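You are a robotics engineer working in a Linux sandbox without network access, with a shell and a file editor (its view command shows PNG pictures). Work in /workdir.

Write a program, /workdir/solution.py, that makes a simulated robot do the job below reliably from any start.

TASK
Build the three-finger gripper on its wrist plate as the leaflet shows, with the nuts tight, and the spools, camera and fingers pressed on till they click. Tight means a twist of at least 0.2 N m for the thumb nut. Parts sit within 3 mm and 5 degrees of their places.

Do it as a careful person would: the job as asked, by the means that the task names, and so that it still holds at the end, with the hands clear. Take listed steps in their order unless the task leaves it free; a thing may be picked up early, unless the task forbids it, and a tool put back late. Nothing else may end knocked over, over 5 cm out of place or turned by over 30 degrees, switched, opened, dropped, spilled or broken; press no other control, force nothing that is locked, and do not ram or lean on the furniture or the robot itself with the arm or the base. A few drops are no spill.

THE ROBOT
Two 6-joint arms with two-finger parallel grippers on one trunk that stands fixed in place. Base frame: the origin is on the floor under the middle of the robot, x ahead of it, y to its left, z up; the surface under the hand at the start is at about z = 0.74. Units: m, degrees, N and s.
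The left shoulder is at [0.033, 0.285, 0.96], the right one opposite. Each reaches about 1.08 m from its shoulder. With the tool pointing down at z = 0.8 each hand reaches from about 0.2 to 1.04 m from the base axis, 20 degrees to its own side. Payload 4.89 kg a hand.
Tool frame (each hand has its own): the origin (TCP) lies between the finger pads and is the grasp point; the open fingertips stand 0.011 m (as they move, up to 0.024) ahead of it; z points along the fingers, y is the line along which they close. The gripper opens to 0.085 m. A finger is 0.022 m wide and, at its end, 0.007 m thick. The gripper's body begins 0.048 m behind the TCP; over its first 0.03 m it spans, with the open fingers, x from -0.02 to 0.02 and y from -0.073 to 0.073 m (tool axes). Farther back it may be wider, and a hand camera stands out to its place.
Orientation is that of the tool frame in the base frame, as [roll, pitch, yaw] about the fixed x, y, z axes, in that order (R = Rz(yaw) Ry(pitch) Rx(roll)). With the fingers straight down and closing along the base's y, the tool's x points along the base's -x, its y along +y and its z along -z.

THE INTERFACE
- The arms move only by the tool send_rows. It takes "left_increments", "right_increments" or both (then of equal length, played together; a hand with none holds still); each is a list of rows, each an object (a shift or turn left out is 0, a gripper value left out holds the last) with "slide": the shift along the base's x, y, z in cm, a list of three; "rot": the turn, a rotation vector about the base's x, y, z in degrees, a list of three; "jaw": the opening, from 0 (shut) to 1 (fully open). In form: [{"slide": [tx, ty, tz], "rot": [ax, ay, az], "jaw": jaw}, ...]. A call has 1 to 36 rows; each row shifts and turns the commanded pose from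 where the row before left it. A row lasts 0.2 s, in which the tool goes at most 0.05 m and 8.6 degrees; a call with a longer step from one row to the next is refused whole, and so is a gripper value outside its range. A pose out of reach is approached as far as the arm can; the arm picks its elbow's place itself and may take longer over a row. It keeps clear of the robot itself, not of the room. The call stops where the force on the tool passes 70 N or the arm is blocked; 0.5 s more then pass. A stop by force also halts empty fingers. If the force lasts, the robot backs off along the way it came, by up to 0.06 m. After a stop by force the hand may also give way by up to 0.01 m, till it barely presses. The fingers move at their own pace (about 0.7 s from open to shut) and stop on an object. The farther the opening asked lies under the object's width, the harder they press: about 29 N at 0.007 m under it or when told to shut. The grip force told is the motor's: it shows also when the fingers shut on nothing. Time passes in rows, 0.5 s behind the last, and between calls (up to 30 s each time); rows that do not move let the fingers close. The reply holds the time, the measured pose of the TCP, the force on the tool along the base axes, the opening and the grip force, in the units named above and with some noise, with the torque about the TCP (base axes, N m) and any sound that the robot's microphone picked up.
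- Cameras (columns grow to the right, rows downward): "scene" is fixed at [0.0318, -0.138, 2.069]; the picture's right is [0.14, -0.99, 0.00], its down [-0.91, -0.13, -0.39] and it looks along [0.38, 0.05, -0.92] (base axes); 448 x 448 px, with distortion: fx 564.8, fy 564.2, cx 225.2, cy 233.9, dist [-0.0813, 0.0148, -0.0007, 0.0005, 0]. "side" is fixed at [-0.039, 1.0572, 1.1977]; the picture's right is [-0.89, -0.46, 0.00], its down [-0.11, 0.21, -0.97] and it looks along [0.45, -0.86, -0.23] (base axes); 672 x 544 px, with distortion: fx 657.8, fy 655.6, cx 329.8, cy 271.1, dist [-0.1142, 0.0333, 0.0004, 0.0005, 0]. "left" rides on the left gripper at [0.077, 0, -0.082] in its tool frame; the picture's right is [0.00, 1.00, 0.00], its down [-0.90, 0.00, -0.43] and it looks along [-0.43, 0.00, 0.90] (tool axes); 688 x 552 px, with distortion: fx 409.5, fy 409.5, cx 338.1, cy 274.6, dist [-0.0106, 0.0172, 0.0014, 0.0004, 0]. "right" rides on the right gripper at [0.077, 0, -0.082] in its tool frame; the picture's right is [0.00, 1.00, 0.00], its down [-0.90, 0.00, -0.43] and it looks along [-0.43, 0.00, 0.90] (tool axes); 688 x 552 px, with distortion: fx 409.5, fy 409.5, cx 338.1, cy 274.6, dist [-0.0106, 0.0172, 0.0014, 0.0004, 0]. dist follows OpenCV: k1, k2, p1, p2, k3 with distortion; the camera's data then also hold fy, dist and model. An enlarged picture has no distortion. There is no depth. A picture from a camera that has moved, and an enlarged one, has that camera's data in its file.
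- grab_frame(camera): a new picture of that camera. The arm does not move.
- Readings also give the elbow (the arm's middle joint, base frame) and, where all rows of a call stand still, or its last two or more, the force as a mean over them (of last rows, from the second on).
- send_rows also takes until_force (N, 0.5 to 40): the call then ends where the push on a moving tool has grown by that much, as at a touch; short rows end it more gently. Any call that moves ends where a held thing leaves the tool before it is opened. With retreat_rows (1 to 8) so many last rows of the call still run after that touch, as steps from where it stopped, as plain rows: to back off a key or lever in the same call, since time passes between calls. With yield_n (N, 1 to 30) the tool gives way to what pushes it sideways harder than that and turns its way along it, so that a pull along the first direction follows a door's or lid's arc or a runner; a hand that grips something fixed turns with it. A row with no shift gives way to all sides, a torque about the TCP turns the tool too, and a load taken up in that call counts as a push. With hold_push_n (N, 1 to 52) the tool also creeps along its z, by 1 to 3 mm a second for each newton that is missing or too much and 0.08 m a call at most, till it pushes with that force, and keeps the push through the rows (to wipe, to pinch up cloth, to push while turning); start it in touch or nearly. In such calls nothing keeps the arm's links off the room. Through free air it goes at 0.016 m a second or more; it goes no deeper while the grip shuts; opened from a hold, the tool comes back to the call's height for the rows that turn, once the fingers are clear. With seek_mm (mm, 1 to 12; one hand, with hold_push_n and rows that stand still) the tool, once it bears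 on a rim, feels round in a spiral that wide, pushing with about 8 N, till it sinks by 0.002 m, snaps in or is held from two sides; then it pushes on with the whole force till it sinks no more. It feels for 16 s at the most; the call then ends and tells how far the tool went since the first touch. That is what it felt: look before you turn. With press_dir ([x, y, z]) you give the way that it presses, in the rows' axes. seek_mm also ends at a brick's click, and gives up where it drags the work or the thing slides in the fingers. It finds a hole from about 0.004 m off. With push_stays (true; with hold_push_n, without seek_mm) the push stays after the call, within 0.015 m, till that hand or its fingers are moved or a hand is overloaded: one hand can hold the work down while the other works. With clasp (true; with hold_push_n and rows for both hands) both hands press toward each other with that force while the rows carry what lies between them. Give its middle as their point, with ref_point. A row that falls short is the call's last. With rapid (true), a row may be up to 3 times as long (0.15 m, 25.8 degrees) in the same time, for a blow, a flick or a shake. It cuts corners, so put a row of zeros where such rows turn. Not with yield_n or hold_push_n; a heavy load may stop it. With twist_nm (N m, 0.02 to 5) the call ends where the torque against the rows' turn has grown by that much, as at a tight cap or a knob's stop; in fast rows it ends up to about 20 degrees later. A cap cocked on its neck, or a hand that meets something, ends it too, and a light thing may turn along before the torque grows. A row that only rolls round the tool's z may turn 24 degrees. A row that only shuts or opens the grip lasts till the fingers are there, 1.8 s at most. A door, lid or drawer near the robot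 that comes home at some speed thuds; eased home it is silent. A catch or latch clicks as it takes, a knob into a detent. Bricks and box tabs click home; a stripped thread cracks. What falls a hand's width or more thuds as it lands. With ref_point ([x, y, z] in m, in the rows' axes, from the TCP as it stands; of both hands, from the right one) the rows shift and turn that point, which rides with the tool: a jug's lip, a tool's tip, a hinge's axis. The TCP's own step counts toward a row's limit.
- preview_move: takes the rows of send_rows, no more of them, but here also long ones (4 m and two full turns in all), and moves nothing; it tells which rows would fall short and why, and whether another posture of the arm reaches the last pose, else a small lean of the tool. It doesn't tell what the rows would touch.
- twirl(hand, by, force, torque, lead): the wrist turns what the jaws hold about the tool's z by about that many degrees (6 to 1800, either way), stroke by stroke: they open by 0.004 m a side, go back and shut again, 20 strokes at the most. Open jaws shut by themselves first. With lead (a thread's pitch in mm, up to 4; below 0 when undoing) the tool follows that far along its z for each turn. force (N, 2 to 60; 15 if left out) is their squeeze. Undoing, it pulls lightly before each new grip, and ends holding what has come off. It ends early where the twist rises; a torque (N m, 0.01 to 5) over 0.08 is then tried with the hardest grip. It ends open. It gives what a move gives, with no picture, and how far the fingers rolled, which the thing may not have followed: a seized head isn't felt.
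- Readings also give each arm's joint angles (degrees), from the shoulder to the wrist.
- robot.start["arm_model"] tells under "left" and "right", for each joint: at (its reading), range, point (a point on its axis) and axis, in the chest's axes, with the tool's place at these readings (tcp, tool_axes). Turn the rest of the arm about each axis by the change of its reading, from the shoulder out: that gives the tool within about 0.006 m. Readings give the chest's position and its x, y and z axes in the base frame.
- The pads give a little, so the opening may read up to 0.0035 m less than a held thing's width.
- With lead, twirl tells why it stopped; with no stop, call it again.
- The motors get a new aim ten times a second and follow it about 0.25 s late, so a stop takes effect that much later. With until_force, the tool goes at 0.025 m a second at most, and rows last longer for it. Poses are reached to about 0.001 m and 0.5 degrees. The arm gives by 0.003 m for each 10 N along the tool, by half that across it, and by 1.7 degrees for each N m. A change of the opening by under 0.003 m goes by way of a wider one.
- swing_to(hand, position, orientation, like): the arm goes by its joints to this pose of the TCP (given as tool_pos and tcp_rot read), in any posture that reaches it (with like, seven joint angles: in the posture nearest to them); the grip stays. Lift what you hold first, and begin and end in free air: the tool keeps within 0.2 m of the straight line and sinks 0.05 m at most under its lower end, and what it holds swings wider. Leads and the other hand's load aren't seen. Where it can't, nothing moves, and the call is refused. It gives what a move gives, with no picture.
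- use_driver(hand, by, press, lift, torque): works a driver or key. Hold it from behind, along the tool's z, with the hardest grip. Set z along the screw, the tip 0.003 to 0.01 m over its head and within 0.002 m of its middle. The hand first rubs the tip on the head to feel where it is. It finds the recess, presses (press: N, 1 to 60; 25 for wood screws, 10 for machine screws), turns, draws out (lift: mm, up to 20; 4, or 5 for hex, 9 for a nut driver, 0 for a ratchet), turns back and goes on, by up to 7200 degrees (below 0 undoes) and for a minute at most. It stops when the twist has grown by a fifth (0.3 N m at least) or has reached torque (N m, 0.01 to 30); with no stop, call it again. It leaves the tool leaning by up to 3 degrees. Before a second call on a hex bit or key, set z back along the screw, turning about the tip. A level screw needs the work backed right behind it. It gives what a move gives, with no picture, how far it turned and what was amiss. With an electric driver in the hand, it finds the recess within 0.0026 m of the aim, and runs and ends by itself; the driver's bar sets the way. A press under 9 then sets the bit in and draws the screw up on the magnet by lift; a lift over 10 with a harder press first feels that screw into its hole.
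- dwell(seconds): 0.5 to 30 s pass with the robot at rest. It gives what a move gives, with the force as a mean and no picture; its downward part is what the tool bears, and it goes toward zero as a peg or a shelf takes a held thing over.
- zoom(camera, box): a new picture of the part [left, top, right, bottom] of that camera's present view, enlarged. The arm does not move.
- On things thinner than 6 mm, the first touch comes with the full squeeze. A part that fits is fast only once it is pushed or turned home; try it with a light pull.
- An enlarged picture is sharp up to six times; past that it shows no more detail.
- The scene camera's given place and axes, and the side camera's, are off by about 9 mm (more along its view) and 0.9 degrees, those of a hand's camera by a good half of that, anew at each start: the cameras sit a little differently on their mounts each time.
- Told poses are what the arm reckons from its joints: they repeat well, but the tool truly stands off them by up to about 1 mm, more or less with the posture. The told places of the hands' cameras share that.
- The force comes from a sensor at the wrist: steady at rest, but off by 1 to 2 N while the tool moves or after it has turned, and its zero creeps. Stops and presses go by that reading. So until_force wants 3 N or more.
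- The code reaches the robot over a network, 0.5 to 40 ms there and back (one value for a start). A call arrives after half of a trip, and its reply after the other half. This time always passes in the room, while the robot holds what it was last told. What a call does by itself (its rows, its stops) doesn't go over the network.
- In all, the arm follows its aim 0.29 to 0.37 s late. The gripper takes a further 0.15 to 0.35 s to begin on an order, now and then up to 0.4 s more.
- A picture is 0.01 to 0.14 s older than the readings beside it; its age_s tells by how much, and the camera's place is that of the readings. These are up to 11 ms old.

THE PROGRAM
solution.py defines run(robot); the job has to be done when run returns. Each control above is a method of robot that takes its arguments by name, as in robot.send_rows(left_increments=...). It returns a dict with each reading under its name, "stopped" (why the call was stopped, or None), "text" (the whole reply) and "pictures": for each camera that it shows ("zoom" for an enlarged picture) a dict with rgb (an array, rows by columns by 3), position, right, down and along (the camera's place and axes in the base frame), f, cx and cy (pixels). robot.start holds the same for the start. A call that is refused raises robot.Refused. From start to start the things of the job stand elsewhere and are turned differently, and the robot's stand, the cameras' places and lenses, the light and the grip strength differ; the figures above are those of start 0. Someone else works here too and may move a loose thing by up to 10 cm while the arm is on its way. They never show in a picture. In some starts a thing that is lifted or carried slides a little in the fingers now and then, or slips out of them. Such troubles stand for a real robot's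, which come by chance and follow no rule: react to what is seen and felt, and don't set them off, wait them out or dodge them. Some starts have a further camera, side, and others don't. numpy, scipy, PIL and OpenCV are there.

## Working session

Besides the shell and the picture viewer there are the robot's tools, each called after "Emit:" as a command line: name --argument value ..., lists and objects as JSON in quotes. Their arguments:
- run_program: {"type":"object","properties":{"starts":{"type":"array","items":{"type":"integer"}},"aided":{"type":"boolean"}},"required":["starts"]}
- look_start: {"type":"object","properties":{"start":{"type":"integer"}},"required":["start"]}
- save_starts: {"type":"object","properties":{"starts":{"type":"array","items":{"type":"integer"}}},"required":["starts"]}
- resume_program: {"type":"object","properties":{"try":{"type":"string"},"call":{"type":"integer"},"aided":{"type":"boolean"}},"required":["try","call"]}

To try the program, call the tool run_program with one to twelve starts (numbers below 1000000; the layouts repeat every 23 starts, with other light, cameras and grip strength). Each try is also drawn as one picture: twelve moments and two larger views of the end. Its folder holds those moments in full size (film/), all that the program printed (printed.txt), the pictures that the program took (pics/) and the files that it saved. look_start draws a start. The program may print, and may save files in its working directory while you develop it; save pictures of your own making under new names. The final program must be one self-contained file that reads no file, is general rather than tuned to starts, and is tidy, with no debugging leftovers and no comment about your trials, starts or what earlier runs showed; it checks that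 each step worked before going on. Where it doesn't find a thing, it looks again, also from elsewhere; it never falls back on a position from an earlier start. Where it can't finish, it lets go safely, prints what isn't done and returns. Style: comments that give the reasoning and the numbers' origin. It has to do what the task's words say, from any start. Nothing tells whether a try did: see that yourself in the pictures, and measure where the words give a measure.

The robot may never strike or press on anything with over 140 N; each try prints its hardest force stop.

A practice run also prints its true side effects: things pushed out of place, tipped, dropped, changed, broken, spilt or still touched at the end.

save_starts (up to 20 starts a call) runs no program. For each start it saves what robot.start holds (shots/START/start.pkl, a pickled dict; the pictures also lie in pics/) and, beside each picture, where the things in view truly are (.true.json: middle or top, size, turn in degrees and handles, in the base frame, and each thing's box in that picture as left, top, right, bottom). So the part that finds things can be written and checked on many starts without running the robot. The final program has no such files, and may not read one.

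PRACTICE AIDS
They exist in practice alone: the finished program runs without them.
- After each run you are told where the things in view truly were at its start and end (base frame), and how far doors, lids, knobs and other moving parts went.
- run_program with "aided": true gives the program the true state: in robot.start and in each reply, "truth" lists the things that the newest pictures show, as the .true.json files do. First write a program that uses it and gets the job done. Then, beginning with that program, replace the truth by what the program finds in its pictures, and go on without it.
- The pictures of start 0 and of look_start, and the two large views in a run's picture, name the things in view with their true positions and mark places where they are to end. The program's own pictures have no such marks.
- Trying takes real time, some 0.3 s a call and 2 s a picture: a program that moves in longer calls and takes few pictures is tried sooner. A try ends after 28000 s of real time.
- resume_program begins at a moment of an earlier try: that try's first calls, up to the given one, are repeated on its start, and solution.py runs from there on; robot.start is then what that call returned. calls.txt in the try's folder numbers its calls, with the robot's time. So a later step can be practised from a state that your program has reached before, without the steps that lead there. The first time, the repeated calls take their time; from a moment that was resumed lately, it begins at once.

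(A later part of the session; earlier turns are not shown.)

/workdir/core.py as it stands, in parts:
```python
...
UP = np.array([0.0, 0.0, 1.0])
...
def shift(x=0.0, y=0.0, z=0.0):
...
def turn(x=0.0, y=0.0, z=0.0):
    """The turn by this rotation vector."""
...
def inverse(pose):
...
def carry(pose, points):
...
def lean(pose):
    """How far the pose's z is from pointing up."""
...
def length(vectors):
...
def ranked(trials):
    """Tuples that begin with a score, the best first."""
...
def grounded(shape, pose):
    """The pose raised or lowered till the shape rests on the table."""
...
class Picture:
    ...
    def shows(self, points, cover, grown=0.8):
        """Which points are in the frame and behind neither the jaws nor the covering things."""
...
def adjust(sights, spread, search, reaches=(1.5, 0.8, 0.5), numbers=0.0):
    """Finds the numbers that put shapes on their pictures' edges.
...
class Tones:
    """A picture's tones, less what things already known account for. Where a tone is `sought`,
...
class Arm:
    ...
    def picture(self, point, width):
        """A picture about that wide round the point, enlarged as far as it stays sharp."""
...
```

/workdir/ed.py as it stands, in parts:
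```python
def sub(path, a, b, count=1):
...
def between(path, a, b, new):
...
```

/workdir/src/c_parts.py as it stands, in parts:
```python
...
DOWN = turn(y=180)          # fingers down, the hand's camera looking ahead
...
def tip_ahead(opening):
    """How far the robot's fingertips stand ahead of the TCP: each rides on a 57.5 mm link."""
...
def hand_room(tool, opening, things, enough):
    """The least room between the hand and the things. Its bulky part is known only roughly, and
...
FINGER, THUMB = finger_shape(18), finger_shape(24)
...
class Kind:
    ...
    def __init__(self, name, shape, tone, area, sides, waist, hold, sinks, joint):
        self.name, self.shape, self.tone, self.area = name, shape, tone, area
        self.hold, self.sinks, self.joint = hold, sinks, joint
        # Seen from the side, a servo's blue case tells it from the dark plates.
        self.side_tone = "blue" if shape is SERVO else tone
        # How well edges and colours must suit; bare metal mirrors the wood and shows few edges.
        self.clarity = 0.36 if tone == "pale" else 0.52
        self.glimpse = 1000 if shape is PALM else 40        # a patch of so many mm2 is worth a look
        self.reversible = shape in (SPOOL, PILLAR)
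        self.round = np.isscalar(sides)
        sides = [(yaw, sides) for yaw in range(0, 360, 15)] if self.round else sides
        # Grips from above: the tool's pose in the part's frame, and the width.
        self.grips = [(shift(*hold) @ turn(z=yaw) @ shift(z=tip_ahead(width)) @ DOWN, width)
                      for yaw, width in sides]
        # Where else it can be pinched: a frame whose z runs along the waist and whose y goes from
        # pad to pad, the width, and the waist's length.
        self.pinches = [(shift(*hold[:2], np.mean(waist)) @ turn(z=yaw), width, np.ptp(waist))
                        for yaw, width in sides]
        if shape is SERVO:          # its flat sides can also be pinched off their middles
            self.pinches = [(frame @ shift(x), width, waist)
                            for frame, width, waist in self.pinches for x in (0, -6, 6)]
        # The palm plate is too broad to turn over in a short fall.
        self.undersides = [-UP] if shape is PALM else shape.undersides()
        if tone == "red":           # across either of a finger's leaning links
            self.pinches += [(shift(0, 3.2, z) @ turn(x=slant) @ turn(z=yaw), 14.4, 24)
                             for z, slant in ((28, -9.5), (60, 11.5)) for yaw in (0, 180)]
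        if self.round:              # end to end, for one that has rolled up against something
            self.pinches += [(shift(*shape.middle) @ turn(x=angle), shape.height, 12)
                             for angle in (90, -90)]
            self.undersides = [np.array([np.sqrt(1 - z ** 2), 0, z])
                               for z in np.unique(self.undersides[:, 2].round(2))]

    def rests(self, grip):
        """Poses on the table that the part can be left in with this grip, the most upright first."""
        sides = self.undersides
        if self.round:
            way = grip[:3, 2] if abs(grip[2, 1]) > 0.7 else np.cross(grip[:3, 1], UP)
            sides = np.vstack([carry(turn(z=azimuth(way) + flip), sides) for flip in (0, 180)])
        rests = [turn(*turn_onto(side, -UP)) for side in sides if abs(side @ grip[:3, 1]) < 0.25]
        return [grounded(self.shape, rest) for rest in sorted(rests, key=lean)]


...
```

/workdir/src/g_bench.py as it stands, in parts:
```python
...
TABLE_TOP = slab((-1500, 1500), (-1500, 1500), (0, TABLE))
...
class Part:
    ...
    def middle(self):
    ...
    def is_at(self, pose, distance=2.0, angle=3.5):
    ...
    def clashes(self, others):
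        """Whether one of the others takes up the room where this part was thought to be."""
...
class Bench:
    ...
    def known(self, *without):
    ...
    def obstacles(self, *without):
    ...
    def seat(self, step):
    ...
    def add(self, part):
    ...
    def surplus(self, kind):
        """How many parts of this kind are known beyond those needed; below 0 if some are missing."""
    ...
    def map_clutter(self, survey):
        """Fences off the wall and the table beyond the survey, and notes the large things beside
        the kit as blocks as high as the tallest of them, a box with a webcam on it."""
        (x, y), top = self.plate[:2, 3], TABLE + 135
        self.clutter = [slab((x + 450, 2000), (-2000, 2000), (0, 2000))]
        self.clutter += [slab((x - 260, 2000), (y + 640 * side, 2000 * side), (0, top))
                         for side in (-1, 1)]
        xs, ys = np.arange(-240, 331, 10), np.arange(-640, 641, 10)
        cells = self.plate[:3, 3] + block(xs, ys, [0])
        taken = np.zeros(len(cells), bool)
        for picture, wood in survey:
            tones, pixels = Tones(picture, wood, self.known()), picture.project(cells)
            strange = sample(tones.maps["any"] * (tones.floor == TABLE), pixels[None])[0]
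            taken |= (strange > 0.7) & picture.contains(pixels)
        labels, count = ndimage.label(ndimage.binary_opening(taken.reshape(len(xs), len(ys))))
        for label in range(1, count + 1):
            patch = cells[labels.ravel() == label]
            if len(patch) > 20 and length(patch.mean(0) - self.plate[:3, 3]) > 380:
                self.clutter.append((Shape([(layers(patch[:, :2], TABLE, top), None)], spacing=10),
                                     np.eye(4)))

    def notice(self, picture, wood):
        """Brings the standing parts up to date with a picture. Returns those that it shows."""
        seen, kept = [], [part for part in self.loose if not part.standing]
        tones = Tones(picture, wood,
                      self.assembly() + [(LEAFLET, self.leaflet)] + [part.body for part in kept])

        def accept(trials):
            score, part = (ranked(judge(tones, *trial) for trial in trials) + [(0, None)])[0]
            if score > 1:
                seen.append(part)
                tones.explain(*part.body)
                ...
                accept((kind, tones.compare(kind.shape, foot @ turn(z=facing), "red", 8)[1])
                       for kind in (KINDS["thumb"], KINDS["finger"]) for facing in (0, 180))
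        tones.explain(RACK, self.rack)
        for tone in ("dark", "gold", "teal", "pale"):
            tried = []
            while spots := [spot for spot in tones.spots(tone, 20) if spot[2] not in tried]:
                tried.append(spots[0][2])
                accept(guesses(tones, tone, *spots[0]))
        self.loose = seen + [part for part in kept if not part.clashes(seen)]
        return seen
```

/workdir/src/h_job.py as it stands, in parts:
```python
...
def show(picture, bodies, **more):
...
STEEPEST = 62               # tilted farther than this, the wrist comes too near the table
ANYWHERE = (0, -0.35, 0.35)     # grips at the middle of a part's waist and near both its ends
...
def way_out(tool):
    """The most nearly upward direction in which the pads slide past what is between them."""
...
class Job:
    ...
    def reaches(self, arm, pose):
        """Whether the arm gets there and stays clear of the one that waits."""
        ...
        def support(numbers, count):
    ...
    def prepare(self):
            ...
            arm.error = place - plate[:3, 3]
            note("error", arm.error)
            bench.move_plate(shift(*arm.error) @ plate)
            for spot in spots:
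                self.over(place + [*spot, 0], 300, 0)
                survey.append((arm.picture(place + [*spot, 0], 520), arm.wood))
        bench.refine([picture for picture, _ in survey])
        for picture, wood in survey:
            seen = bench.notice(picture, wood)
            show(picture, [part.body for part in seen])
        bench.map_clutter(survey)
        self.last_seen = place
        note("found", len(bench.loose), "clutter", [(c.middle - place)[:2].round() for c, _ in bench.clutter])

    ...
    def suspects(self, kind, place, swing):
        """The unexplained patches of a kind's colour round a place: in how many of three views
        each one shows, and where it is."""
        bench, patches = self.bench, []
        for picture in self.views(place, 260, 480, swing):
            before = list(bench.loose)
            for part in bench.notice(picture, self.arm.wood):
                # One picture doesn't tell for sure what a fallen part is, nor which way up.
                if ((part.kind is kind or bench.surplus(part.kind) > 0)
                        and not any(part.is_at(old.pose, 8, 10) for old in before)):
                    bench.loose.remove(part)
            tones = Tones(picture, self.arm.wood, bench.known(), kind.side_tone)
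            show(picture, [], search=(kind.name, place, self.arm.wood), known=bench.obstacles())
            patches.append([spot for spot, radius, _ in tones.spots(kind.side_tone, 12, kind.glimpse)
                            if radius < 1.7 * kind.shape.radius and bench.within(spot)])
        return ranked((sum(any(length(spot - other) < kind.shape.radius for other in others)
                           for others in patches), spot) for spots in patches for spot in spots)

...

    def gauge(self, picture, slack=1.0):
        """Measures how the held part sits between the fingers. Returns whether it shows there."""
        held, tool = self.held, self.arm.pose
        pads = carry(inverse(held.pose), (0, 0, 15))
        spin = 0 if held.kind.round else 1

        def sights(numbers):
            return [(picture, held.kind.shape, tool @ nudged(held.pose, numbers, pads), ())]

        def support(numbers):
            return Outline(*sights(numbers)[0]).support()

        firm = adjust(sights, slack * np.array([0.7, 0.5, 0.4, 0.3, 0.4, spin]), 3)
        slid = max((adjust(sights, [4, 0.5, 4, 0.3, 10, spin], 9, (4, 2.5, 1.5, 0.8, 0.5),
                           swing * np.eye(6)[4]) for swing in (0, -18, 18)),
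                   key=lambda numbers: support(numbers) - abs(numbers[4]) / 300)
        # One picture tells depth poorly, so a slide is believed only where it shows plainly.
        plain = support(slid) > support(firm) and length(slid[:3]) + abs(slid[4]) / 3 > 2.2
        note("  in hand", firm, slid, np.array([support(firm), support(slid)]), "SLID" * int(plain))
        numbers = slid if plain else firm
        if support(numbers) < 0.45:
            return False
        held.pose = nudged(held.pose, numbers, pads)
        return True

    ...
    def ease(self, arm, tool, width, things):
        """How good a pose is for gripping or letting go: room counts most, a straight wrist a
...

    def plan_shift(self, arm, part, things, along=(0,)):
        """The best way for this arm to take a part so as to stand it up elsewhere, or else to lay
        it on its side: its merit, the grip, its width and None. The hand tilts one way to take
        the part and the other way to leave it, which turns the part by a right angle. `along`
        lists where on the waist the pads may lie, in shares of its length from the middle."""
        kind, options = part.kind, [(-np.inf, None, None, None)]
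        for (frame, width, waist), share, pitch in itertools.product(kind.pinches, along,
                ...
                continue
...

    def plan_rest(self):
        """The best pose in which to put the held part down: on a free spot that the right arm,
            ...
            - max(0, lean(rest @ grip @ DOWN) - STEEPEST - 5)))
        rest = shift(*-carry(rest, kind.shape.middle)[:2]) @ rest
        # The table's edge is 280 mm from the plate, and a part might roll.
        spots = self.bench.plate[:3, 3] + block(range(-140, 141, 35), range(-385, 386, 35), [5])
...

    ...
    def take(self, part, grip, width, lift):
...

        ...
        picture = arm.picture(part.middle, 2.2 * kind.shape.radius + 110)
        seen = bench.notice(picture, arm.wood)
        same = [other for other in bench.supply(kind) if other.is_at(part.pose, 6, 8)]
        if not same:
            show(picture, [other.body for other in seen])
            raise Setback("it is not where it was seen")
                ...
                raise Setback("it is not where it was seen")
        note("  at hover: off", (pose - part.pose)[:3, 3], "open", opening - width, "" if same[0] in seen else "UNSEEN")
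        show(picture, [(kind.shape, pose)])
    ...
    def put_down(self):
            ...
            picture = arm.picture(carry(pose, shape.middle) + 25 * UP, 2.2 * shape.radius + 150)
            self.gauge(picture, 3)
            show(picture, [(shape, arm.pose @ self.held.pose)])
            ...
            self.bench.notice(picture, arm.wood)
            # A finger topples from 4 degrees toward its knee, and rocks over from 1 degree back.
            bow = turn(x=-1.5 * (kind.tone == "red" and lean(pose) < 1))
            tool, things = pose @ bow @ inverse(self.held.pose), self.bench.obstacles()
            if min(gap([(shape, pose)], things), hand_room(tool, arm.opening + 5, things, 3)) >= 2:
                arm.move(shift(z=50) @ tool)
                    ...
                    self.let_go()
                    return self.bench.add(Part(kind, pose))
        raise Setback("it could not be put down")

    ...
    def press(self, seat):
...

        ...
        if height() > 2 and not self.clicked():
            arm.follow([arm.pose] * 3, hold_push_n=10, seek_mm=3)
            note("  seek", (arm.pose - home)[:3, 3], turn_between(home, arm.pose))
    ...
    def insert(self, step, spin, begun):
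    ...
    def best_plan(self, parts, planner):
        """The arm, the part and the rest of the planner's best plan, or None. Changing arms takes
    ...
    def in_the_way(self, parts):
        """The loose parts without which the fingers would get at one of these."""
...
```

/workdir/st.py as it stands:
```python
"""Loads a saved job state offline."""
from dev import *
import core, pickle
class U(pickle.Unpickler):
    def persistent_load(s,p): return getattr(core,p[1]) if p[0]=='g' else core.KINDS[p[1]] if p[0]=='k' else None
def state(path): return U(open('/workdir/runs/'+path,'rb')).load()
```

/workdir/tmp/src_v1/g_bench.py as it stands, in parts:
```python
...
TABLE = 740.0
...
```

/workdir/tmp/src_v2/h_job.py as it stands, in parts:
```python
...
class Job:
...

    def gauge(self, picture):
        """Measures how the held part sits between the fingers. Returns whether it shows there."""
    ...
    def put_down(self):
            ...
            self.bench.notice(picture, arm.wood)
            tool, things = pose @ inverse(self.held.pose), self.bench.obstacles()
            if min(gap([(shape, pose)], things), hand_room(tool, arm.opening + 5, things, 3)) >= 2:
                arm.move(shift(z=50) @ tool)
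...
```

```bash
cd /workdir && tail -c +29001 src/h_job.py; cat dbg.py x_stress.py
```

```text
f.tried.append(home)
        self.travel(shift(z=held.kind.sinks + 13) @ home)
        # One picture shows both the part and what takes it, so the camera's errors cancel.
        low = carry(arm.pose @ held.pose, (0, 0, min(shape.height, 60) / 2 - 8))
        picture = arm.picture(low, 360 if shape is PALM else 2.2 * min(shape.radius, 40) + 70)
        if not self.gauge(picture):
            show(picture, [(shape, arm.pose @ held.pose)])
            raise Setback("it does not sit between the fingers as it should")
        carrier, known = (WRIST, bench.plate) if host is None else bench.fitted[host].body
        cover = [body for body in bench.assembly() if body[1] is not known]
        cover.append((shape, arm.pose @ held.pose))
        seen, support = fit([picture], carrier, known, [0.7, 0.7, 0, 0, 0, 0.3], 0, cover)
        note("  host", (seen - known)[:3, 3], support)
        show(picture, [cover[-1], (carrier, seen, cover)])
        seat = (seen if support > 0.5 else known) @ target @ spin
        home = seat @ inverse(held.pose)
        if arm.room(home, arm.opening + 3, bench.obstacles(), 1) < 0:
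            raise Setback("it has slid too far between the fingers")
        arm.move(shift(z=held.kind.sinks + 3) @ home)
        return seat

    def insert(self, step, spin, begun):
        for attempt in range(3):
            seat = self.bench.seat(step) if begun and not attempt else self.line_up(step, spin)
            if self.press(seat):
                self.fast = self.held.kind.joint != "thread" or self.tighten(seat)
                self.let_go()
                return
        raise Setback("it does not go into its place")

    def best_plan(self, parts, planner):
        """The arm, the part and the rest of the planner's best plan, or None. Changing arms takes
        time, so the present one is preferred."""
        options = [(-np.inf,)]
        for arm, part in itertools.product((self.right, self.left), parts):
            merit, *plan = planner(arm, part, self.bench.obstacles(part))
            options.append((merit + 3 * (arm is self.arm), arm, part, *plan))
        return ranked(options)[0][1:] or None

    def in_the_way(self, parts):
        """The loose parts without which the fingers would get at one of these."""
        bare = self.bench.obstacles(*self.bench.loose)
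        plan = self.best_plan(parts, lambda arm, part, _: self.plan_shift(arm, part, bare, ANYWHERE))
        if not plan:
            return []
        arm, part, grip, width, _ = plan
        return [other for other in self.bench.loose
                if other is not part and arm.room(part.pose @ grip, width + 5, [other.body], 3) < 3]

    def choose(self, parts, seat):
        """Picks an arm, a part and a plan. One that has fallen may lie in the way, so it comes
        first."""
        fitting = functools.partial(self.plan_fit, seat=seat)
        anyhow = functools.partial(self.plan_shift, along=ANYWHERE)
        for choice in ([part for part in parts if not part.standing], parts):
            plan = (self.best_plan(choice, fitting) or self.best_plan(choice, self.plan_shift)
                    or self.best_plan(choice, anyhow)
                    or self.best_plan(self.in_the_way(choice), anyhow))
            if plan:
                return plan
        # They may have been seen wrongly, so they are looked for afresh.
        self.bench.loose = [part for part in self.bench.loose if part not in parts]
        self.stumped += 1
        raise Setback("the fingers cannot get at it" if parts else "it is nowhere to be seen")

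    def advance(self, kind, step):
        """Fits a part of that kind or, where none can be fitted as it lies, puts one ready."""
        bench, seat = self.bench, self.bench.seat(step)
        if bench.surplus(kind) < 0 and not (self.misses[kind] and bench.supply(kind)):
            self.search(kind)
        arm, part, grip, width, spin = self.choose(bench.supply(kind), seat)
        note(kind.name, arm.name, part.pose[:3, 3], "merit", "width", width, "yaw", heading(part.pose @ grip), "tilt", lean(part.pose @ grip @ DOWN), "SHIFT" * (spin is None))
        begun = spin is not None and part.is_at(raised(seat, part.pose[2, 3]))
        self.use(arm)
        self.take(part, grip, width, lift=not begun)
        if spin is None:
            self.put_down()
        else:
            self.insert(step, spin, begun)

    def confirm(self, kind, step):
        """Looks at the seat if a part was last seen there. Returns whether the step is done."""
        bench, seat = self.bench, self.bench.seat(step)
        if not self.held and length((self.last_seen - seat[:3, 3])[:2]) < 25:
            part = self.sight(kind, seat)
            if part and self.fast and part.is_at(seat):
                bench.fitted[step] = Part(kind, seat)
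            elif part:
                bench.add(part)
        return step in bench.fitted

    @contextlib.contextmanager
    def attempt(self, name):
        """Reports a setback, and goes on."""
        try:
            yield
        except Setback as why:
            print(f"{name}: {why}")
            note("  SETBACK", why, self.arm.pose[:3, 3])
            if isinstance(why, Dropped) and self.held:
                with self.attempt(name):
                    self.let_go()

    def step(self, step):
        """Does one of the leaflet's steps, and sees that it is done."""
        kind = KINDS[STEPS[step][0]]
        self.fast, self.tried, self.stumped = kind.joint == "weight", [], 0
        for _ in range(20):
            if self.stumped == 3:
                break
            with self.attempt(kind.name):
                if self.held:
                    self.put_down()
                self.advance(kind, step)
            with self.attempt(kind.name):
                if self.confirm(kind, step):
                    return
        raise Setback(f"the {kind.name} could not be fitted")

    def build(self):
        for step in range(len(STEPS)):
            if step not in self.bench.fitted:
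                self.step(step)

    def withdraw(self):
        """Puts down what is still held, and takes the hand clear of the work."""
        for _ in range(3):
            with self.attempt("withdrawing"):
                if self.held:
                    self.put_down()
                return self.travel(self.arm.rest)


def run(robot):
    job = Job(robot)
    with job.attempt("Stopped"):
        job.prepare()
        job.build()
    if job.bench.plate is not None:
        job.withdraw()
    missing = [name for step, (name, _, _) in enumerate(STEPS) if step not in job.bench.fitted]
    print("Not fitted: " + ", ".join(missing) if missing else "The gripper is built.")


# ---- development hooks ----
import pickle, os, time, traceback
np.set_printoptions(precision=2, suppress=True, linewidth=200)
_S = dict(calls=0, t=0.0, pics=0, zooms=0)
_log = open('log.txt', 'w')
def note(*words):
    print('[%d %.0f]' % (_S['calls'], time.time() - _T0), *[('%.2f' % w if isinstance(w, (float, np.floating)) else w) for w in words], file=_log, flush=True)
_names = {id(v): k for k, v in list(globals().items()) if isinstance(v, Shape)}
_meta = open('meta.pkl', 'wb')
def _b(b): return (_names.get(id(b[0])), b[1]) + tuple([_b(c) for c in x] for x in b[2:])
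def show(picture, bodies, **more):
    if 'known' in more: more['known'] = [_b(b) for b in more['known'] if id(b[0]) in _names]
    pickle.dump(dict(call=_S['calls'], zoom=picture.zoom, pose=picture.pose, jaws=[j for _, j in picture.jaws], bodies=[_b(b) for b in bodies], **more), _meta); _meta.flush()
    im = (255 * (picture.rgb / 255) ** .7).astype(np.uint8)[:, :, ::-1].copy()
    for b in bodies:
        for x, y in Outline(picture, *b).at.round().astype(int): im[y, x] = (0, 255, 0)
    cv2.putText(im, str(_S['calls']), (5, 25), 0, .9, (0, 255, 255), 2)
    _S['pics'] += 1
    cv2.imwrite('ov_%03d_%03d.jpg' % (_S['calls'], _S['pics']), im, [cv2.IMWRITE_JPEG_QUALITY, 92])
_T0, LIMIT_MIN, LIMIT_CALLS = time.time(), 55, 1100
class _Over(BaseException): pass
class _Spy:
    def __init__(s, robot): s._r = robot; s.start = robot.start; s.Refused = robot.Refused
    def __getattr__(s, name):
        f = getattr(s._r, name)
        def call(**k):
            if time.time() - _T0 > LIMIT_MIN * 60 or _S['calls'] > LIMIT_CALLS: raise _Over()
            r = f(**k); _S['calls'] += 1; _S['zooms'] += name == 'zoom'; _S['t'] = r.get('time_s', _S['t']); _S['truth'] = r.get('truth')
            if name not in ('zoom', 'grab_frame'):
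                extra = [x for x in r['text'].split('\n') if x and not x.startswith(('time_s', 'left_', 'right_', 'chest', 'left joints', 'right joints', 'stops so far')) and 'as much as was asked; the commanded pose now lies' not in x]
                if extra: note('     >', name, extra)
            return r
        return call
class _P(pickle.Pickler):
    def persistent_id(s, o):
        if isinstance(o, Shape) and id(o) in _names: return ('g', _names[id(o)])
        if isinstance(o, Kind): return ('k', o.name)
        if isinstance(o, _Spy): return ('r', '')
        if isinstance(o, type) and globals().get(o.__name__) is o: return ('g', o.__name__)
class _U(pickle.Unpickler):
    def persistent_load(s, p): return globals()[p[1]] if p[0] == 'g' else KINDS[p[1]] if p[0] == 'k' else _S['robot']
_picture = Arm.picture
def _numbered(self, *a):
    p = _picture(self, *a); p.zoom = _S['zooms']; return p
Arm.picture = _numbered
_step = Job.step
def _saving_step(self, *a, **k):
    with open('state_%03d.pkl' % _S['calls'], 'wb') as f: _P(f).dump(self)
    return _step(self, *a, **k)
Job.step = _saving_step
_run = run
def run(robot):
    _S['robot'] = spy = _Spy(robot)
    try:
        if robot.start['time_s'] > 1:
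            path = open('/workdir/resume.txt').read().strip(); _S['calls'] = int(path[-7:-4])
            job = _U(open('/workdir/runs/' + path, 'rb')).load()
            for arm in (job.left, job.right): arm.reply = robot.start
            globals().get('experiment', lambda j: (j.build(), j.withdraw()))(job)
        else: _run(spy)
    except _Over:
        note('TIME LIMIT'); print('time limit')
    except Exception:
        note(traceback.format_exc()); print(traceback.format_exc()[-200:])

# Development only: drops parts on purpose to exercise the recovery, and skips the slow twirls.
_line_up, _sight = Job.line_up, Job.sight
def _dropping(self, step, spin):
    rng = np.random.default_rng(int(self.robot.start['pictures']['scene']['f'] * 10) + 1000 * step + SEED)
    done = self.__dict__.setdefault('dropped', set())
    if rng.random() < SHARE.get(self.held.kind.name, 0.3) and step not in done:
        done.add(step); arm, kind = self.arm, self.held.kind
        def call(control, **k):
            del arm.call
            rows = k[arm.name + '_increments']; n = int(rng.integers(3, max(4, min(15, len(rows) - 3))))
            arm.asked = arm.opening + 3.5; rows[n]['jaw'] = arm.asked / 85
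            arm.call(control, **{arm.name + '_increments': rows[:n + 3]})
            note("  DROP", kind.name, arm.pose[:3, 3], n, len(rows))
            raise Dropped("dropped on purpose")
        arm.call = call
    return _line_up(self, step, spin)
Job.line_up = _dropping
Job.tighten = lambda self, seat: True
Job.sight = lambda self, kind, seat: Part(kind, seat) if kind.joint == "thread" and self.fast else _sight(self, kind, seat)
def _build(self):
    failed = set()
    for step, (name, host, _) in enumerate(STEPS):
        if step in self.bench.fitted or host in failed: continue
        try: self.step(step)
        except Exception as why:
            note("FAILED", name, traceback.format_exc()[-600:] if not isinstance(why, Setback) else why); failed.add(step)
            break
    note("END failed", failed)
Job.build = _build
SEED, SHARE = 1, {"palm plate": 0.9, "thumb nut": 0.6, "camera": 0.5}
```

```bash
cd /workdir && cp -r src tmp/src_v4 && ls runs | tail -30 | tr '\n' ' '; echo; grep -h -A3 "SLID" runs/01[0-3]*/log.txt | cut -c1-170 | head -90; cat tg.py tc.py lr.sh
```

```text
015_start0 015_start10 015_start11 015_start12 015_start2 015_start4 015_start5 015_start8 016_start1 016_start13 016_start2 016_start3 016_start4 016_start6 016_start7 016_start9 017_start0 017_start1 017_start10 017_start11 017_start12 017_start13 017_start3 017_start4 017_start5 017_start6 017_start8 017_start9 018_start3 018_start7 
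[166 341]   in hand [ 0.21  0.34  0.13 -0.18 -0.14 -0.25] [-2.    0.31  3.03 -0.23 -4.78 -0.03] [0.3  0.32] SLID
[166 341]   SETBACK it does not sit between the fingers as it should [ 561.48 -100.14  879.38]
[166 341]   put down at [566.76 185.99 740.  ] lean 0.00 tilt 0.21
[168 347]   in hand [ 0.12  0.24  0.33 -0.08 -0.11 -0.22] [-2.34 -0.15 -0.05  0.02 -8.09  0.96] [0.3  0.34] SLID
[170 353]   down [-0.41  0.06  0.57] [-0.03 -0.1  -0.24]
[181 380]   examined palm plate [552.07 186.69 752.  ] 1.70 [567.43 186.12 740.  ] 0.00
[181 380] palm plate left [567.43 186.12 740.  ] merit 5.38 width 24 yaw -152.82 tilt 0.00 
--
[328 1201]   in hand [ 0.19 -0.43 -0.63 -0.2   0.25  0.  ] [ 1.12 -0.41 -1.64 -0.19 -1.8   0.  ] [1. 1.] SLID
[328 1201]   host [0.45 0.25 0.  ] 0.88
[330 1204]   touch [ 0.63 -0.62 12.88] [ 0.17  0.22 -0.46]
[331 1208]      > send_rows ['the right tool went since the first touch: [-0.0012, -0.0002, -0.0109]', 'stopped in row 3 (right hand): it sank and bears again, or is held
--
[343 1233]   in hand [ 1.67 -0.5  -0.67 -0.05  0.49  0.  ] [ 1.68 -0.49 -0.75 -0.01  1.13  0.  ] [1. 1.] SLID
[343 1233]   host [ 0.64 -0.12  0.  ] 0.87
[345 1237]   touch [ 0.54 -0.   12.31] [ 0.08  0.25 -0.31]
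[346 1242]      > send_rows ['the left tool went since the first touch: [-0.0012, 0.0001, -0.0112]', 'stopped in row 3 (left hand): it sank and bears again, or is held fr
--
[63 126]   in hand [ 1.94 -0.43  1.01  0.05 -0.66 -0.05] [ 0.02 -0.03  3.91 -0.09  0.39  0.15] [0.71 0.97] SLID
[63 126]   host [0.05 0.03 0.  ] 0.94
[65 131]   touch [ 0.49 -0.15 -0.43] [-0.15  0.04 -0.03]
[68 133]   seen [ 0.28 -0.49  0.35] [-0.03  0.01  0.17] 0.87
--
[291 1197]   in hand [-0.31  0.48 -0.28  0.62  0.11  0.  ] [-1.77  0.43  1.27  0.54  4.48  0.  ] [0.93 0.95] SLID
[291 1197]   host [ 0.25 -0.1   0.  ] 0.80
[293 1203]   touch [ 0.55 -0.43 -1.28] [0.03 0.02 0.25]
[294 1205]   push [ 0.45 -0.43 -1.58] [-0.07 -0.15  0.25]
--
[252 986]   in hand [ 0.06 -0.18 -0.15 -0.25  0.05  0.  ] [ 1.04 -0.15 -1.23 -0.22 -2.17  0.  ] [0.96 0.97] SLID
[252 986]   host [-0.01  0.12  0.  ] 0.82
[254 991]   touch [-0.14  0.15  1.25] [-0.01 -0.37 -0.15]
[255 994]   push [-0.14  0.25  1.25] [-0.01 -0.37 -0.15]
--
[99 178]   in hand [ 1.15 -1.03  1.13 -0.05 -0.11  0.  ] [ 0.22 -1.03  2.51  0.02  0.14  0.  ] [0.79 0.81] SLID
[99 178]   host [-0.14  0.    0.  ] 0.84
[101 183]      > send_rows ['heard: snap']
[101 183]   touch [-0.28  0.19  0.59] [ 0.09 -0.07  0.17]
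--
[139 260]   in hand [-0.58  0.    0.9   0.15 -0.07  0.  ] [-1.55 -0.    2.06  0.19 -0.44  0.  ] [0.72 0.76] SLID
[141 266]   down [-0.54  0.12 -2.32] [ 0.21 -0.33  0.31]
[143 269] pillar right [571.14  60.35 740.  ] merit width 18 yaw 30.00 tilt 0.00 
[145 274]   at hover: off [-0.37  0.13  0.  ] open 11 
--
[63 134]   in hand [-0.21 -0.24  0.91 -0.02  0.25  0.13] [-0.48 -0.23  2.32 -0.04  2.24  0.11] [0.89 0.97] SLID
[65 140]   down [-0.12  0.14 -0.02] [0.23 0.09 0.1 ]
[67 142] servo right [507.27 214.1  740.  ] merit width 40 yaw -60.00 tilt 0.00 
[69 147]   at hover: off [-0.74 -0.43  0.  ] open 11 
--
[290 1171]   in hand [-0.33  0.42 -0.24  0.24  0.03  0.  ] [ 0.75  0.4  -1.37  0.24 -2.41  0.  ] [1. 1.] SLID
[290 1171]   host [ 0.33 -0.4   0.  ] 0.88
[292 1176]   touch [-0.32 -0.42  1.13] [ 0.16 -0.11  0.33]
[293 1179]   push [-0.22 -0.42  0.83] [ 0.16 -0.11  0.33]
"""tg.py RUN:CALL ...: plans a grip for a recorded examine case."""
from td import *
from st import state
from multiprocessing import Pool
import glob
def setup(a):
    r,call=a.split(':'); n,s=r.split('_'); run='%03d_start%s'%(int(n),s); call=int(call)
    c=[c for c in cases(run) if c[0]['call']==call][0]; name,pt,w=c[0]['examine']; k=KINDS[name]; known=bodies(c[0]['known']); i=[b[0] for b in known].index(LEAFLET)+1
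    f='tmp/pose_%s.pkl'%a.replace(':','_')
    try: sc,pose=pickle.load(open(f,'rb'))
    except OSError:
        sc,p=identify([Tones(mpic(m),w,known,k.side_tone) for m in c],k,pt,known,known[:i]); pose=p.pose; pickle.dump((sc,pose),open(f,'wb'))
    p=Part(k,pose)
    st=max((int(f.split('_')[-1][:-4]),f) for f in glob.glob(f'runs/{run}/state_*.pkl') if int(f.split('_')[-1][:-4])<call)[1]
    j=state(st[5:]); b=j.bench; K={id(q.shape):q for q in KINDS.values()}
    b.loose=[Part(K[id(sh)],po) for sh,po in known[i:]]; b.add(p); j.stumped=0; j.tried=[]
    return j,p,sc
def one(a):
    j,p,sc=setup(a); t=time.time(); out='%s %s %.2f %s L%.0f: '%(a,p.kind.name,sc,p.middle.round(),lean(p.pose))
    try:
        arm,part,grip,w,spin=j.choose([p],j.bench.seat(len(j.bench.fitted))); out+='%s %s w%.0f tilt %.0f %s'%(arm.name,'itself' if part is p else part.kind.name,w,lean(part.pose@grip@DOWN),'shift' if spin is None else 'fit')
    except Setback as e: out+=str(e)
    return out+' %.0fs'%(time.time()-t)
if __name__=='__main__':
    with Pool(2) as P: print('\n'.join(P.map(one,sys.argv[1:],1)))
"""tc.py: chains the planners on random fallen parts and counts the regrasps."""
from st import *
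import sys,time
from multiprocessing import Pool
def one(n):
    rng=np.random.default_rng(n); s=[0,2,4,5,8,10,11,12][n%8]; j=state(f'015_start{s}/state_032.pkl'); b=j.bench; j.stumped=0
    old=b.clutter; b.map_clutter([]); b.clutter+=[(Shape([(c.corners*[1,1,1.8]-[0,0,592],None)],spacing=10),p) for c,p in old]
    step=int(rng.choice([0,1,3,4,6,7,10,11,13,14,15,16,17,18])); 
    for q in range(step):
        k=KINDS[STEPS[q][0]]; b.loose.remove(b.supply(k)[0]); b.fitted[q]=Part(k,b.seat(q))
    k=KINDS[STEPS[step][0]]; p0=b.supply(k)[0]; b.loose.remove(p0)
    while True:
        side=k.undersides[rng.integers(len(k.undersides))]
        pose=grounded(k.shape,shift(*p0.pose[:2,3]+rng.normal(0,70,2))@turn(z=rng.uniform(0,360))@turn(*turn_onto(side,-UP))@shift(*-k.shape.middle)); p=Part(k,pose)
        if gap([p.body],b.obstacles())>0 and p.middle[0]>b.plate[0,3]-255 and not (k.tone=='red' and lean(pose)>170) and lean(pose)>1: break
    b.add(p); out='%d s%d %s %s L%.0f:'%(n,s,k.name,p.middle[:2].round(),lean(pose)); t=time.time(); cnt=0
    try:
        for cnt in range(6):
            arm,part,grip,w,spin=j.choose([p],b.seat(step)); j.arm=arm
            if spin is not None: break
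            j.tried.append(p.pose@grip); b.loose.remove(p); j.held=Part(k,inverse(grip)); arm.reply=dict(arm.reply); arm.reply[arm.name+'_grip_width']=w/1000; arm.reply[arm.name+'_tool_pos']=p.middle/1000
            r=j.plan_rest(); j.tried+=5*[r@grip]; out+=' %s w%.0f %.0f/%.0f>L%.0f'%(arm.name[0],w,lean(p.pose@grip@DOWN),lean(r@grip@DOWN),lean(r)); p=Part(k,r); b.add(p); j.held=None
    except Setback as e: out+=' FAIL '+str(e); cnt=9
    return cnt-(lean(pose)>120), out+' %.0fs'%(time.time()-t)
if __name__=='__main__':
    with Pool(2) as P: R=P.map(one,eval(sys.argv[1]),1)
    import collections; print(collections.Counter(r[0] for r in R))
    for c,o in R:
        if c>int(sys.argv[2]): print(o)
#!/bin/bash
# lr.sh RUN FROM TO: log lines of these calls
awk -v a=$2 -v b=$3 '{c=substr($1,2)+0; if (c>=a && c<=b) print}' /workdir/runs/$1/log.txt | sed -e 's/  */ /g' -e 's/\[ /[/g' -e 's/ \]/]/g' -e 's/^\[\([0-9]*\) [0-9]*\]/\1/' -e 's/\(\.[0-9]\)[0-9]/\1/g' -e 's/; the commanded pose.*//' -e 's/> send_rows//' | cut -c1-${W:-170}
```

```bash
cd /workdir && cat > /tmp/e1.py <<'EOF'
import sys; sys.path.insert(0,'/workdir')
from ed import *
G,H,C='src/g_bench.py','src/h_job.py','src/c_parts.py'
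sub(G,'(tones.floor == TABLE)','(1 - tones.spent)')
sub(G,'''    def notice(self, picture, wood):
        """Brings the standing parts up to date with a picture. Returns those that it shows."""
''','''    def notice(self, picture, wood, doubtful=lambda part: False):
        """Brings the standing parts up to date with a picture. One picture doesn't tell for sure
        what a fallen part is, nor which way up, so doubtful ones in new places are left out."""
''')
sub(G,'''        self.loose = seen + [part for part in kept if not part.clashes(seen)]
        return seen
''','''        self.loose = seen + [part for part in kept if not part.clashes(seen)]
        for part in seen:
            if doubtful(part) and not any(part.is_at(old.pose, 8, 10) for old in standing):
                self.loose.remove(part)
''')
sub(H,'''            seen = bench.notice(picture, wood)
            show(picture, [part.body for part in seen])
''','''            bench.notice(picture, wood)
            show(picture, [part.body for part in bench.loose])
''')
between(H,'''            before = list(bench.loose)
''','''            tones = Tones(picture, self.arm.wood, bench.known(), kind.side_tone)
''','''            bench.notice(picture, self.arm.wood,
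                         lambda part: part.kind is kind or bench.surplus(part.kind) > 0)
''')
sub(H,'''        seen = bench.notice(picture, arm.wood)
''','''        bench.notice(picture, arm.wood, lambda other: other.kind is kind and not part.standing)
''')
sub(H,'[other.body for other in seen]','[other.body for other in bench.loose]')
sub(H,', "" if same[0] in seen else "UNSEEN")',', "UNSEEN" * (same[0] is part))')
# gauge
sub(H,'def gauge(self, picture, slack=1.0):','def gauge(self, picture):')
sub(H,'''        firm = adjust(sights, slack * np.array([0.7, 0.5, 0.4, 0.3, 0.4, spin]), 3)
''','''        # A part that was taken at a slant, as it lay, is less sure to sit as planned.
        slant = lean(held.pose @ DOWN) > 20
        firm = adjust(sights, [0.8, 0.5, 0.8, 0.8, 1, 1] if slant else [0.7, 0.5, 0.4, 0.3, 0.4, spin], 3)
''')
sub(H,'''        plain = support(slid) > support(firm) and length(slid[:3]) + abs(slid[4]) / 3 > 2.2
''','''        plain = support(slid) > support(firm) + 0.03 and length(slid[:3]) + abs(slid[4]) / 3 > 2.2
''')
sub(H,'self.gauge(picture, 3)','self.gauge(picture)')
sub(H,'''            # A finger topples from 4 degrees toward its knee, and rocks over from 1 degree back.
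            bow = turn(x=-1.5 * (kind.tone == "red" and lean(pose) < 1))
            tool, things = pose @ bow @ inverse(self.held.pose), self.bench.obstacles()
''','''            tool, things = pose @ inverse(self.held.pose), self.bench.obstacles()
''')
sub(H,'return self.bench.add(Part(kind, pose))','return self.bench.add(Part(kind, grounded(shape, pose)))')
sub(H,'''        rest = shift(*-carry(rest, kind.shape.middle)[:2]) @ rest
''','''        # Where the part has slid up between the pads, they reach the table before it.
        lack = -hand_room(rest @ grip, arm.opening, [TABLE_TOP], 0)
        rest = shift(*-carry(rest, kind.shape.middle)[:2], lack) @ rest
''')
# fingers
sub(C,'''        self.round = np.isscalar(sides)
''','''        self.top_heavy = shape in (FINGER, THUMB)           # stands only in a slot or a socket
        self.round = np.isscalar(sides)
''')
sub(C,'''        if tone == "red":           # across''','''        if self.top_heavy:          # across''')
sub(C,'''    def rests(self, grip):
        """Poses on the table that the part can be left in with this grip, the most upright first."""
''','''    def awry(self, pose):
        """How far a pose is from the best to leave it in: upright, if it will stand."""
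        return abs(lean(pose) - 90 * self.top_heavy)

    def rests(self, grip):
        """Poses on the table that the part can be left in with this grip, the best first."""
''')
sub(C,'sorted(rests, key=lean)','sorted(rests, key=self.awry)')
between(H,'    def plan_shift(','    def plan_rest(','''    def plan_shift(self, arm, part, things, along=(0,), seat=None):
        """The best way for this arm to take a part so as to stand it up elsewhere, or else to lay
        it on its side. The hand tilts one way to take the part and the other way to leave it,
        which turns the part by a right angle. `along` lists where on the waist the pads may lie,
        in shares of its length from the middle. The result is like that of plan_fit, but ends
        with None unless the part goes to a seat."""
        kind, options = part.kind, [(-np.inf, None, None, None)]
        for (frame, width, waist), share, pitch in itertools.product(kind.pinches, along,
                                                                     range(-180, 180, 10)):
            grip = (frame @ shift(z=share * waist) @ turn(y=pitch)
                    @ shift(z=tip_ahead(width) - 9) @ DOWN)
            if lean(part.pose @ grip @ DOWN) > STEEPEST or not self.reaches(arm, part.pose @ grip):
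                continue
            rests = [rest for rest in (kind.rests(grip) if seat is None else [seat])
                     if lean(rest @ grip @ DOWN) < STEEPEST]
            if not rests:
                continue
            # The pads are drawn back till they clear what is under them, at both ends of the way.
            for pose, under in 2 * [(part.pose, things + [TABLE_TOP]), (rests[0], [TABLE_TOP])]:
                lack = 2.5 - hand_room(pose @ grip, width + 5, under, 2.5)
                grip = shift(*lack * pose[2, :3]) @ grip
            x, _, z = carry(inverse(grip) @ frame, np.outer(np.arange(waist) - waist / 2, UP)).T
            contact = np.sum((abs(x) < 10) & (z < tip_ahead(width) - 1.5))
            first, last = part.pose @ grip, rests[0] @ grip
            if contact < 5 or any(hand_room(shift(*way * way_out(last)) @ last, width + 6,
                                            [(kind.shape, rests[0])], 2) < 1.5 for way in (0, 25)):
                continue
            merit = (self.ease(arm, first, width, things) + min(contact, 14) / 2
                     - 12 * abs(first[2, 1]) - kind.awry(rests[0]) / 5
                     - sum((lean(tool @ DOWN) / 35) ** 2 for tool in (first, last)))
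            if seat is not None:
                merit += self.ease(arm, last, width, things)
            options.append((merit, grip, width, None if seat is None else np.eye(4)))
        return ranked(options)[0]

''')
between(H,'''        fitting = functools.partial(self.plan_fit, seat=seat)
''','''        # They may have been seen wrongly''','''        anyhow = functools.partial(self.plan_shift, along=ANYWHERE)
        for choice in ([part for part in parts if not part.standing], parts):
            unsteady = [part for part in choice if part.kind.top_heavy]
            plan = (self.best_plan(choice, functools.partial(self.plan_fit, seat=seat))
                    or self.best_plan(unsteady, functools.partial(anyhow, seat=seat))
                    or self.best_plan(choice, self.plan_shift)
                    or self.best_plan(choice, anyhow)
                    or self.best_plan(self.in_the_way(choice), anyhow))
            if plan:
                return plan
''')
sub(H,'hold_push_n=10, seek_mm=3)','hold_push_n=10, seek_mm=3, press_dir=[0, 0, -1])')
EOF
cat ed.py; python3 /tmp/e1.py && ./build.sh dbg.py x_stress.py && sed -n '/def suspects/,/def search/p' src/h_job.py && sed -i 's/step=int(rng.choice(\[0,1,3,4,6,7,10,11,13,14,15,16,17,18\]))/step=int(rng.choice(eval(os.environ.get("STEPS","[0,1,3,4,6,7,10,11,13,14,15,16,17,18]"))))/; s/^import sys,time/import sys,time,os/; s/if spin is not None: break/if spin is not None: out+=" FIT %s w%.0f z%.0f %.0f\/%.0f"%(arm.name[0],w,grip[2,3],lean(p.pose@grip@DOWN),lean(grip@DOWN)); break/' tc.py && time STEPS="[14,15,16]" OMP_NUM_THREADS=1 python3 tc.py "range(40)" -2
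```

```text
def sub(path, a, b, count=1):
    path='/workdir/'+path
    s=open(path).read(); assert a in s, (path,a); open(path,'w').write(s.replace(a,b,count))
def between(path, a, b, new):
    path='/workdir/'+path
    s=open(path).read(); i=s.index(a); j=s.index(b,i) if b else len(s); open(path,'w').write(s[:i]+new+s[j:])
    def suspects(self, kind, place, swing):
        """The unexplained patches of a kind's colour round a place: in how many of three views
        each one shows, and where it is."""
        bench, patches = self.bench, []
        for picture in self.views(place, 260, 480, swing):
            bench.notice(picture, self.arm.wood,
                         lambda part: part.kind is kind or bench.surplus(part.kind) > 0)
            tones = Tones(picture, self.arm.wood, bench.known(), kind.side_tone)
            show(picture, [], search=(kind.name, place, self.arm.wood), known=bench.obstacles())
            patches.append([spot for spot, radius, _ in tones.spots(kind.side_tone, 12, kind.glimpse)
                            if radius < 1.7 * kind.shape.radius and bench.within(spot)])
        return ranked((sum(any(length(spot - other) < kind.shape.radius for other in others)
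                           for others in patches), spot) for spots in patches for spot in spots)

    def search(self, kind):
Counter({np.int64(0): 20, np.int64(1): 17, np.int64(9): 3})
0 s0 finger [512. -81.] L90: FIT r w18 z54 40/50 1s
1 s2 finger [ 337. -391.] L90: r w14 10/10>L90 FIT r w14 z67 30/61 3s
2 s4 finger [ 481. -336.] L90: r w14 0/0>L90 FIT r w14 z79 50/41 3s
3 s5 finger [ 376. -140.] L90: FIT r w14 z67 30/61 1s
4 s8 finger [ 375. -106.] L90: r w14 0/0>L90 FIT r w14 z79 50/41 4s
5 s10 finger [ 394. -389.] L80: r w18 0/0>L80 FIT r w18 z78 50/30 2s
6 s11 finger [ 274. -386.] L90: r w14 40/40>L90 FIT r w14 z67 30/61 2s
7 s12 finger [ 517. -168.] L90: FIT r w14 z67 30/61 1s
8 s0 finger [ 393. -267.] L90: r w18 0/0>L90 FIT r w18 z54 40/50 2s
9 s2 finger [ 385. -203.] L90: r w14 0/0>L90 FIT r w14 z67 30/61 4s
10 s4 finger [ 284. -176.] L90: r w14 0/0>L90 FIT r w14 z67 30/61 3s
11 s5 thumb [ 532. -405.] L90: r w14 10/10>L90 FIT r w14 z69 40/51 3s
12 s8 finger [ 460. -229.] L90: FIT r w18 z76 50/40 1s
13 s10 finger [ 514. -244.] L90: FAIL the fingers cannot get at it 12s
14 s11 thumb [ 269. -499.] L80: FIT r w24 z76 40/40 0s
15 s12 finger [ 642. -272.] L80: FIT r w18 z76 40/40 1s
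16 s0 finger [ 556. -336.] L90: FIT r w14 z67 30/61 0s
17 s2 finger [ 355. -227.] L90: r w14 0/0>L90 FIT r w14 z67 30/61 3s
18 s4 finger [ 402. -246.] L90: r w14 0/0>L90 FIT r w14 z79 50/41 3s
19 s5 finger [ 481. -399.] L90: r w18 110/60>L80 FIT r w18 z59 60/20 6s
20 s8 finger [ 353. -287.] L90: FAIL the fingers cannot get at it 3s
21 s10 thumb [ 592. -615.] L80: FIT r w24 z54 30/50 0s
22 s11 finger [ 225. -205.] L90: FAIL the fingers cannot get at it 3s
23 s12 thumb [ 751. -312.] L90: FIT r w14 z71 50/41 1s
24 s0 finger [ 363. -153.] L90: r w18 0/0>L90 FIT r w18 z55 50/40 2s
25 s2 finger [ 453. -306.] L90: r w14 40/40>L90 FIT r w14 z67 30/61 5s
26 s4 finger [ 253. -364.] L90: r w18 30/30>L90 FIT r w18 z54 40/50 2s
27 s5 thumb [ 491. -423.] L80: r w24 20/20>L80 FIT r w24 z56 40/40 2s
28 s8 finger [ 330. -321.] L80: FIT r w18 z78 50/30 1s
29 s10 finger [ 527. -418.] L90: r w14 20/20>L90 FIT r w14 z67 30/61 3s
30 s11 thumb [ 389. -457.] L90: FIT r w24 z30 30/60 0s
31 s12 finger [ 668. -295.] L80: FIT r w18 z78 50/30 1s
32 s0 finger [ 539. -174.] L90: FIT r w14 z67 30/61 1s
33 s2 finger [ 508. -383.] L90: FIT r w18 z75 40/50 0s
34 s4 thumb [ 249. -159.] L90: FIT r w14 z69 40/51 1s
35 s5 thumb [ 437. -590.] L90: FIT r w14 z67 30/61 0s
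36 s8 finger [ 467. -311.] L90: FIT r w14 z67 30/61 0s
37 s10 thumb [ 455. -582.] L80: FIT r w24 z54 30/50 0s
38 s11 thumb [ 304. -521.] L80: FIT r w24 z56 40/40 1s
39 s12 finger [ 579. -101.] L80: FIT r w18 z79 50/30 1s
real	0m43.418s
user	1m22.902s
sys	0m0.183s
```

```bash
cd /workdir && grep -c "top_heavy" src/c_parts.py src/h_job.py && sed -e 's/if step in self.bench.fitted or host in failed: continue/if step in self.bench.fitted or host in failed or step not in (6,7,8,9,13,14,15,16): continue/' -e 's/^SEED, SHARE = .*/SEED, SHARE = 2, {"palm plate": 0.0, "pillar": 0.0, "camera": 0.4, "thumb": 1, "finger": 0.8}/' x_stress.py > x_fing.py && ./build.sh dbg.py x_fing.py && python3 -c "import solution" && tail -5 solution.py; cat dg.py dg2.py
```

```text
src/c_parts.py:3
src/h_job.py:1
            note("FAILED", name, traceback.format_exc()[-600:] if not isinstance(why, Setback) else why); failed.add(step)
            break
    note("END failed", failed)
Job.build = _build
SEED, SHARE = 2, {"palm plate": 0.0, "pillar": 0.0, "camera": 0.4, "thumb": 1, "finger": 0.8}
"""Digest of drops in a stress run."""
import sys,re
for r in sys.argv[1:]:
    print('==',r); row=None; n=0
    for l in open(f'/workdir/runs/{r}/log.txt'):
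        l=re.sub(r' +',' ',l.strip()).replace('[ ','[').replace(' ]',']')
        if not l.startswith('['): continue
        c=l.split()[0][1:]; t=l.split('] ',1)[-1]; t=re.sub(r'(\d\d)\.\d*',r'\1',t)
        if t.startswith('DROP'):
            if row: print(row)
            row=c+' '+t.split(' [')[0]+':'; n=0; continue
        if row is None: continue
        a=None
        if t.startswith('examined'):
            m=re.match(r'examined (.*?) \[.*?\] (\S+) (\[.*?\]) (\S+)',t); a=f'{c}:ex {m[2]}'+(f' {m[3]} L{m[4]}' if float(m[2])>0.5 else '')
        elif 'SETBACK' in t and 'purpose' not in t: a=c+':'+t[8:].split(' [')[0][-22:]
        elif ' merit ' in t and 'SHIFT' in t: a='shift'
        elif t.startswith('FAILED'): row+=' '+t[:40]
        if a and n<11: row+=' | '+a; n+=1
    print(row)
"""Per-drop cost; prints the long ones."""
import sys,re
tot=0
for r in sys.argv[2:]:
    import glob
    S=sorted(int(f.split('_')[-1][:-4]) for f in glob.glob(f'runs/{r}/state_*.pkl'))+[9999]
    L=[re.sub(r' +',' ',l.strip()).replace('[ ','[').replace(' ]',']') for l in open(f'runs/{r}/log.txt') if l.startswith('[')]
    for a,b in zip(S,S[1:]):
        seg=[(int(l.split()[0][1:]),re.sub(r'(\d\d)\.\d*',r'\1',l.split('] ',1)[-1])) for l in L if a<=int(l.split()[0][1:])<b]
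        n=sum('SETBACK dropped' in t or 'SETBACK it slipped' in t for _,t in seg); tot+=n
        if seg and seg[-1][0]-a>int(sys.argv[1]):
            row=[]
            for c,t in seg:
                if t.startswith('DROP'): row.append(f'{c}:'+t.split(' [')[0])
                elif t.startswith('examined'):
                    m=re.match(r'examined (.*?) \[.*?\] (\S+) (\[.*?\]) (\S+)',t); row.append(f'{c}:{m[2]} {m[3]} L{m[4]}' if float(m[2])>0.5 else '.')
                elif 'SETBACK' in t and 'purpose' not in t: row.append(f'{c}:'+t[8:].split(' [')[0][-16:])
                elif ' merit ' in t and 'SHIFT' in t: row.append('S')
            print(r[9:],a,b,' '.join(row)[:330])
print(tot,'drops')
```

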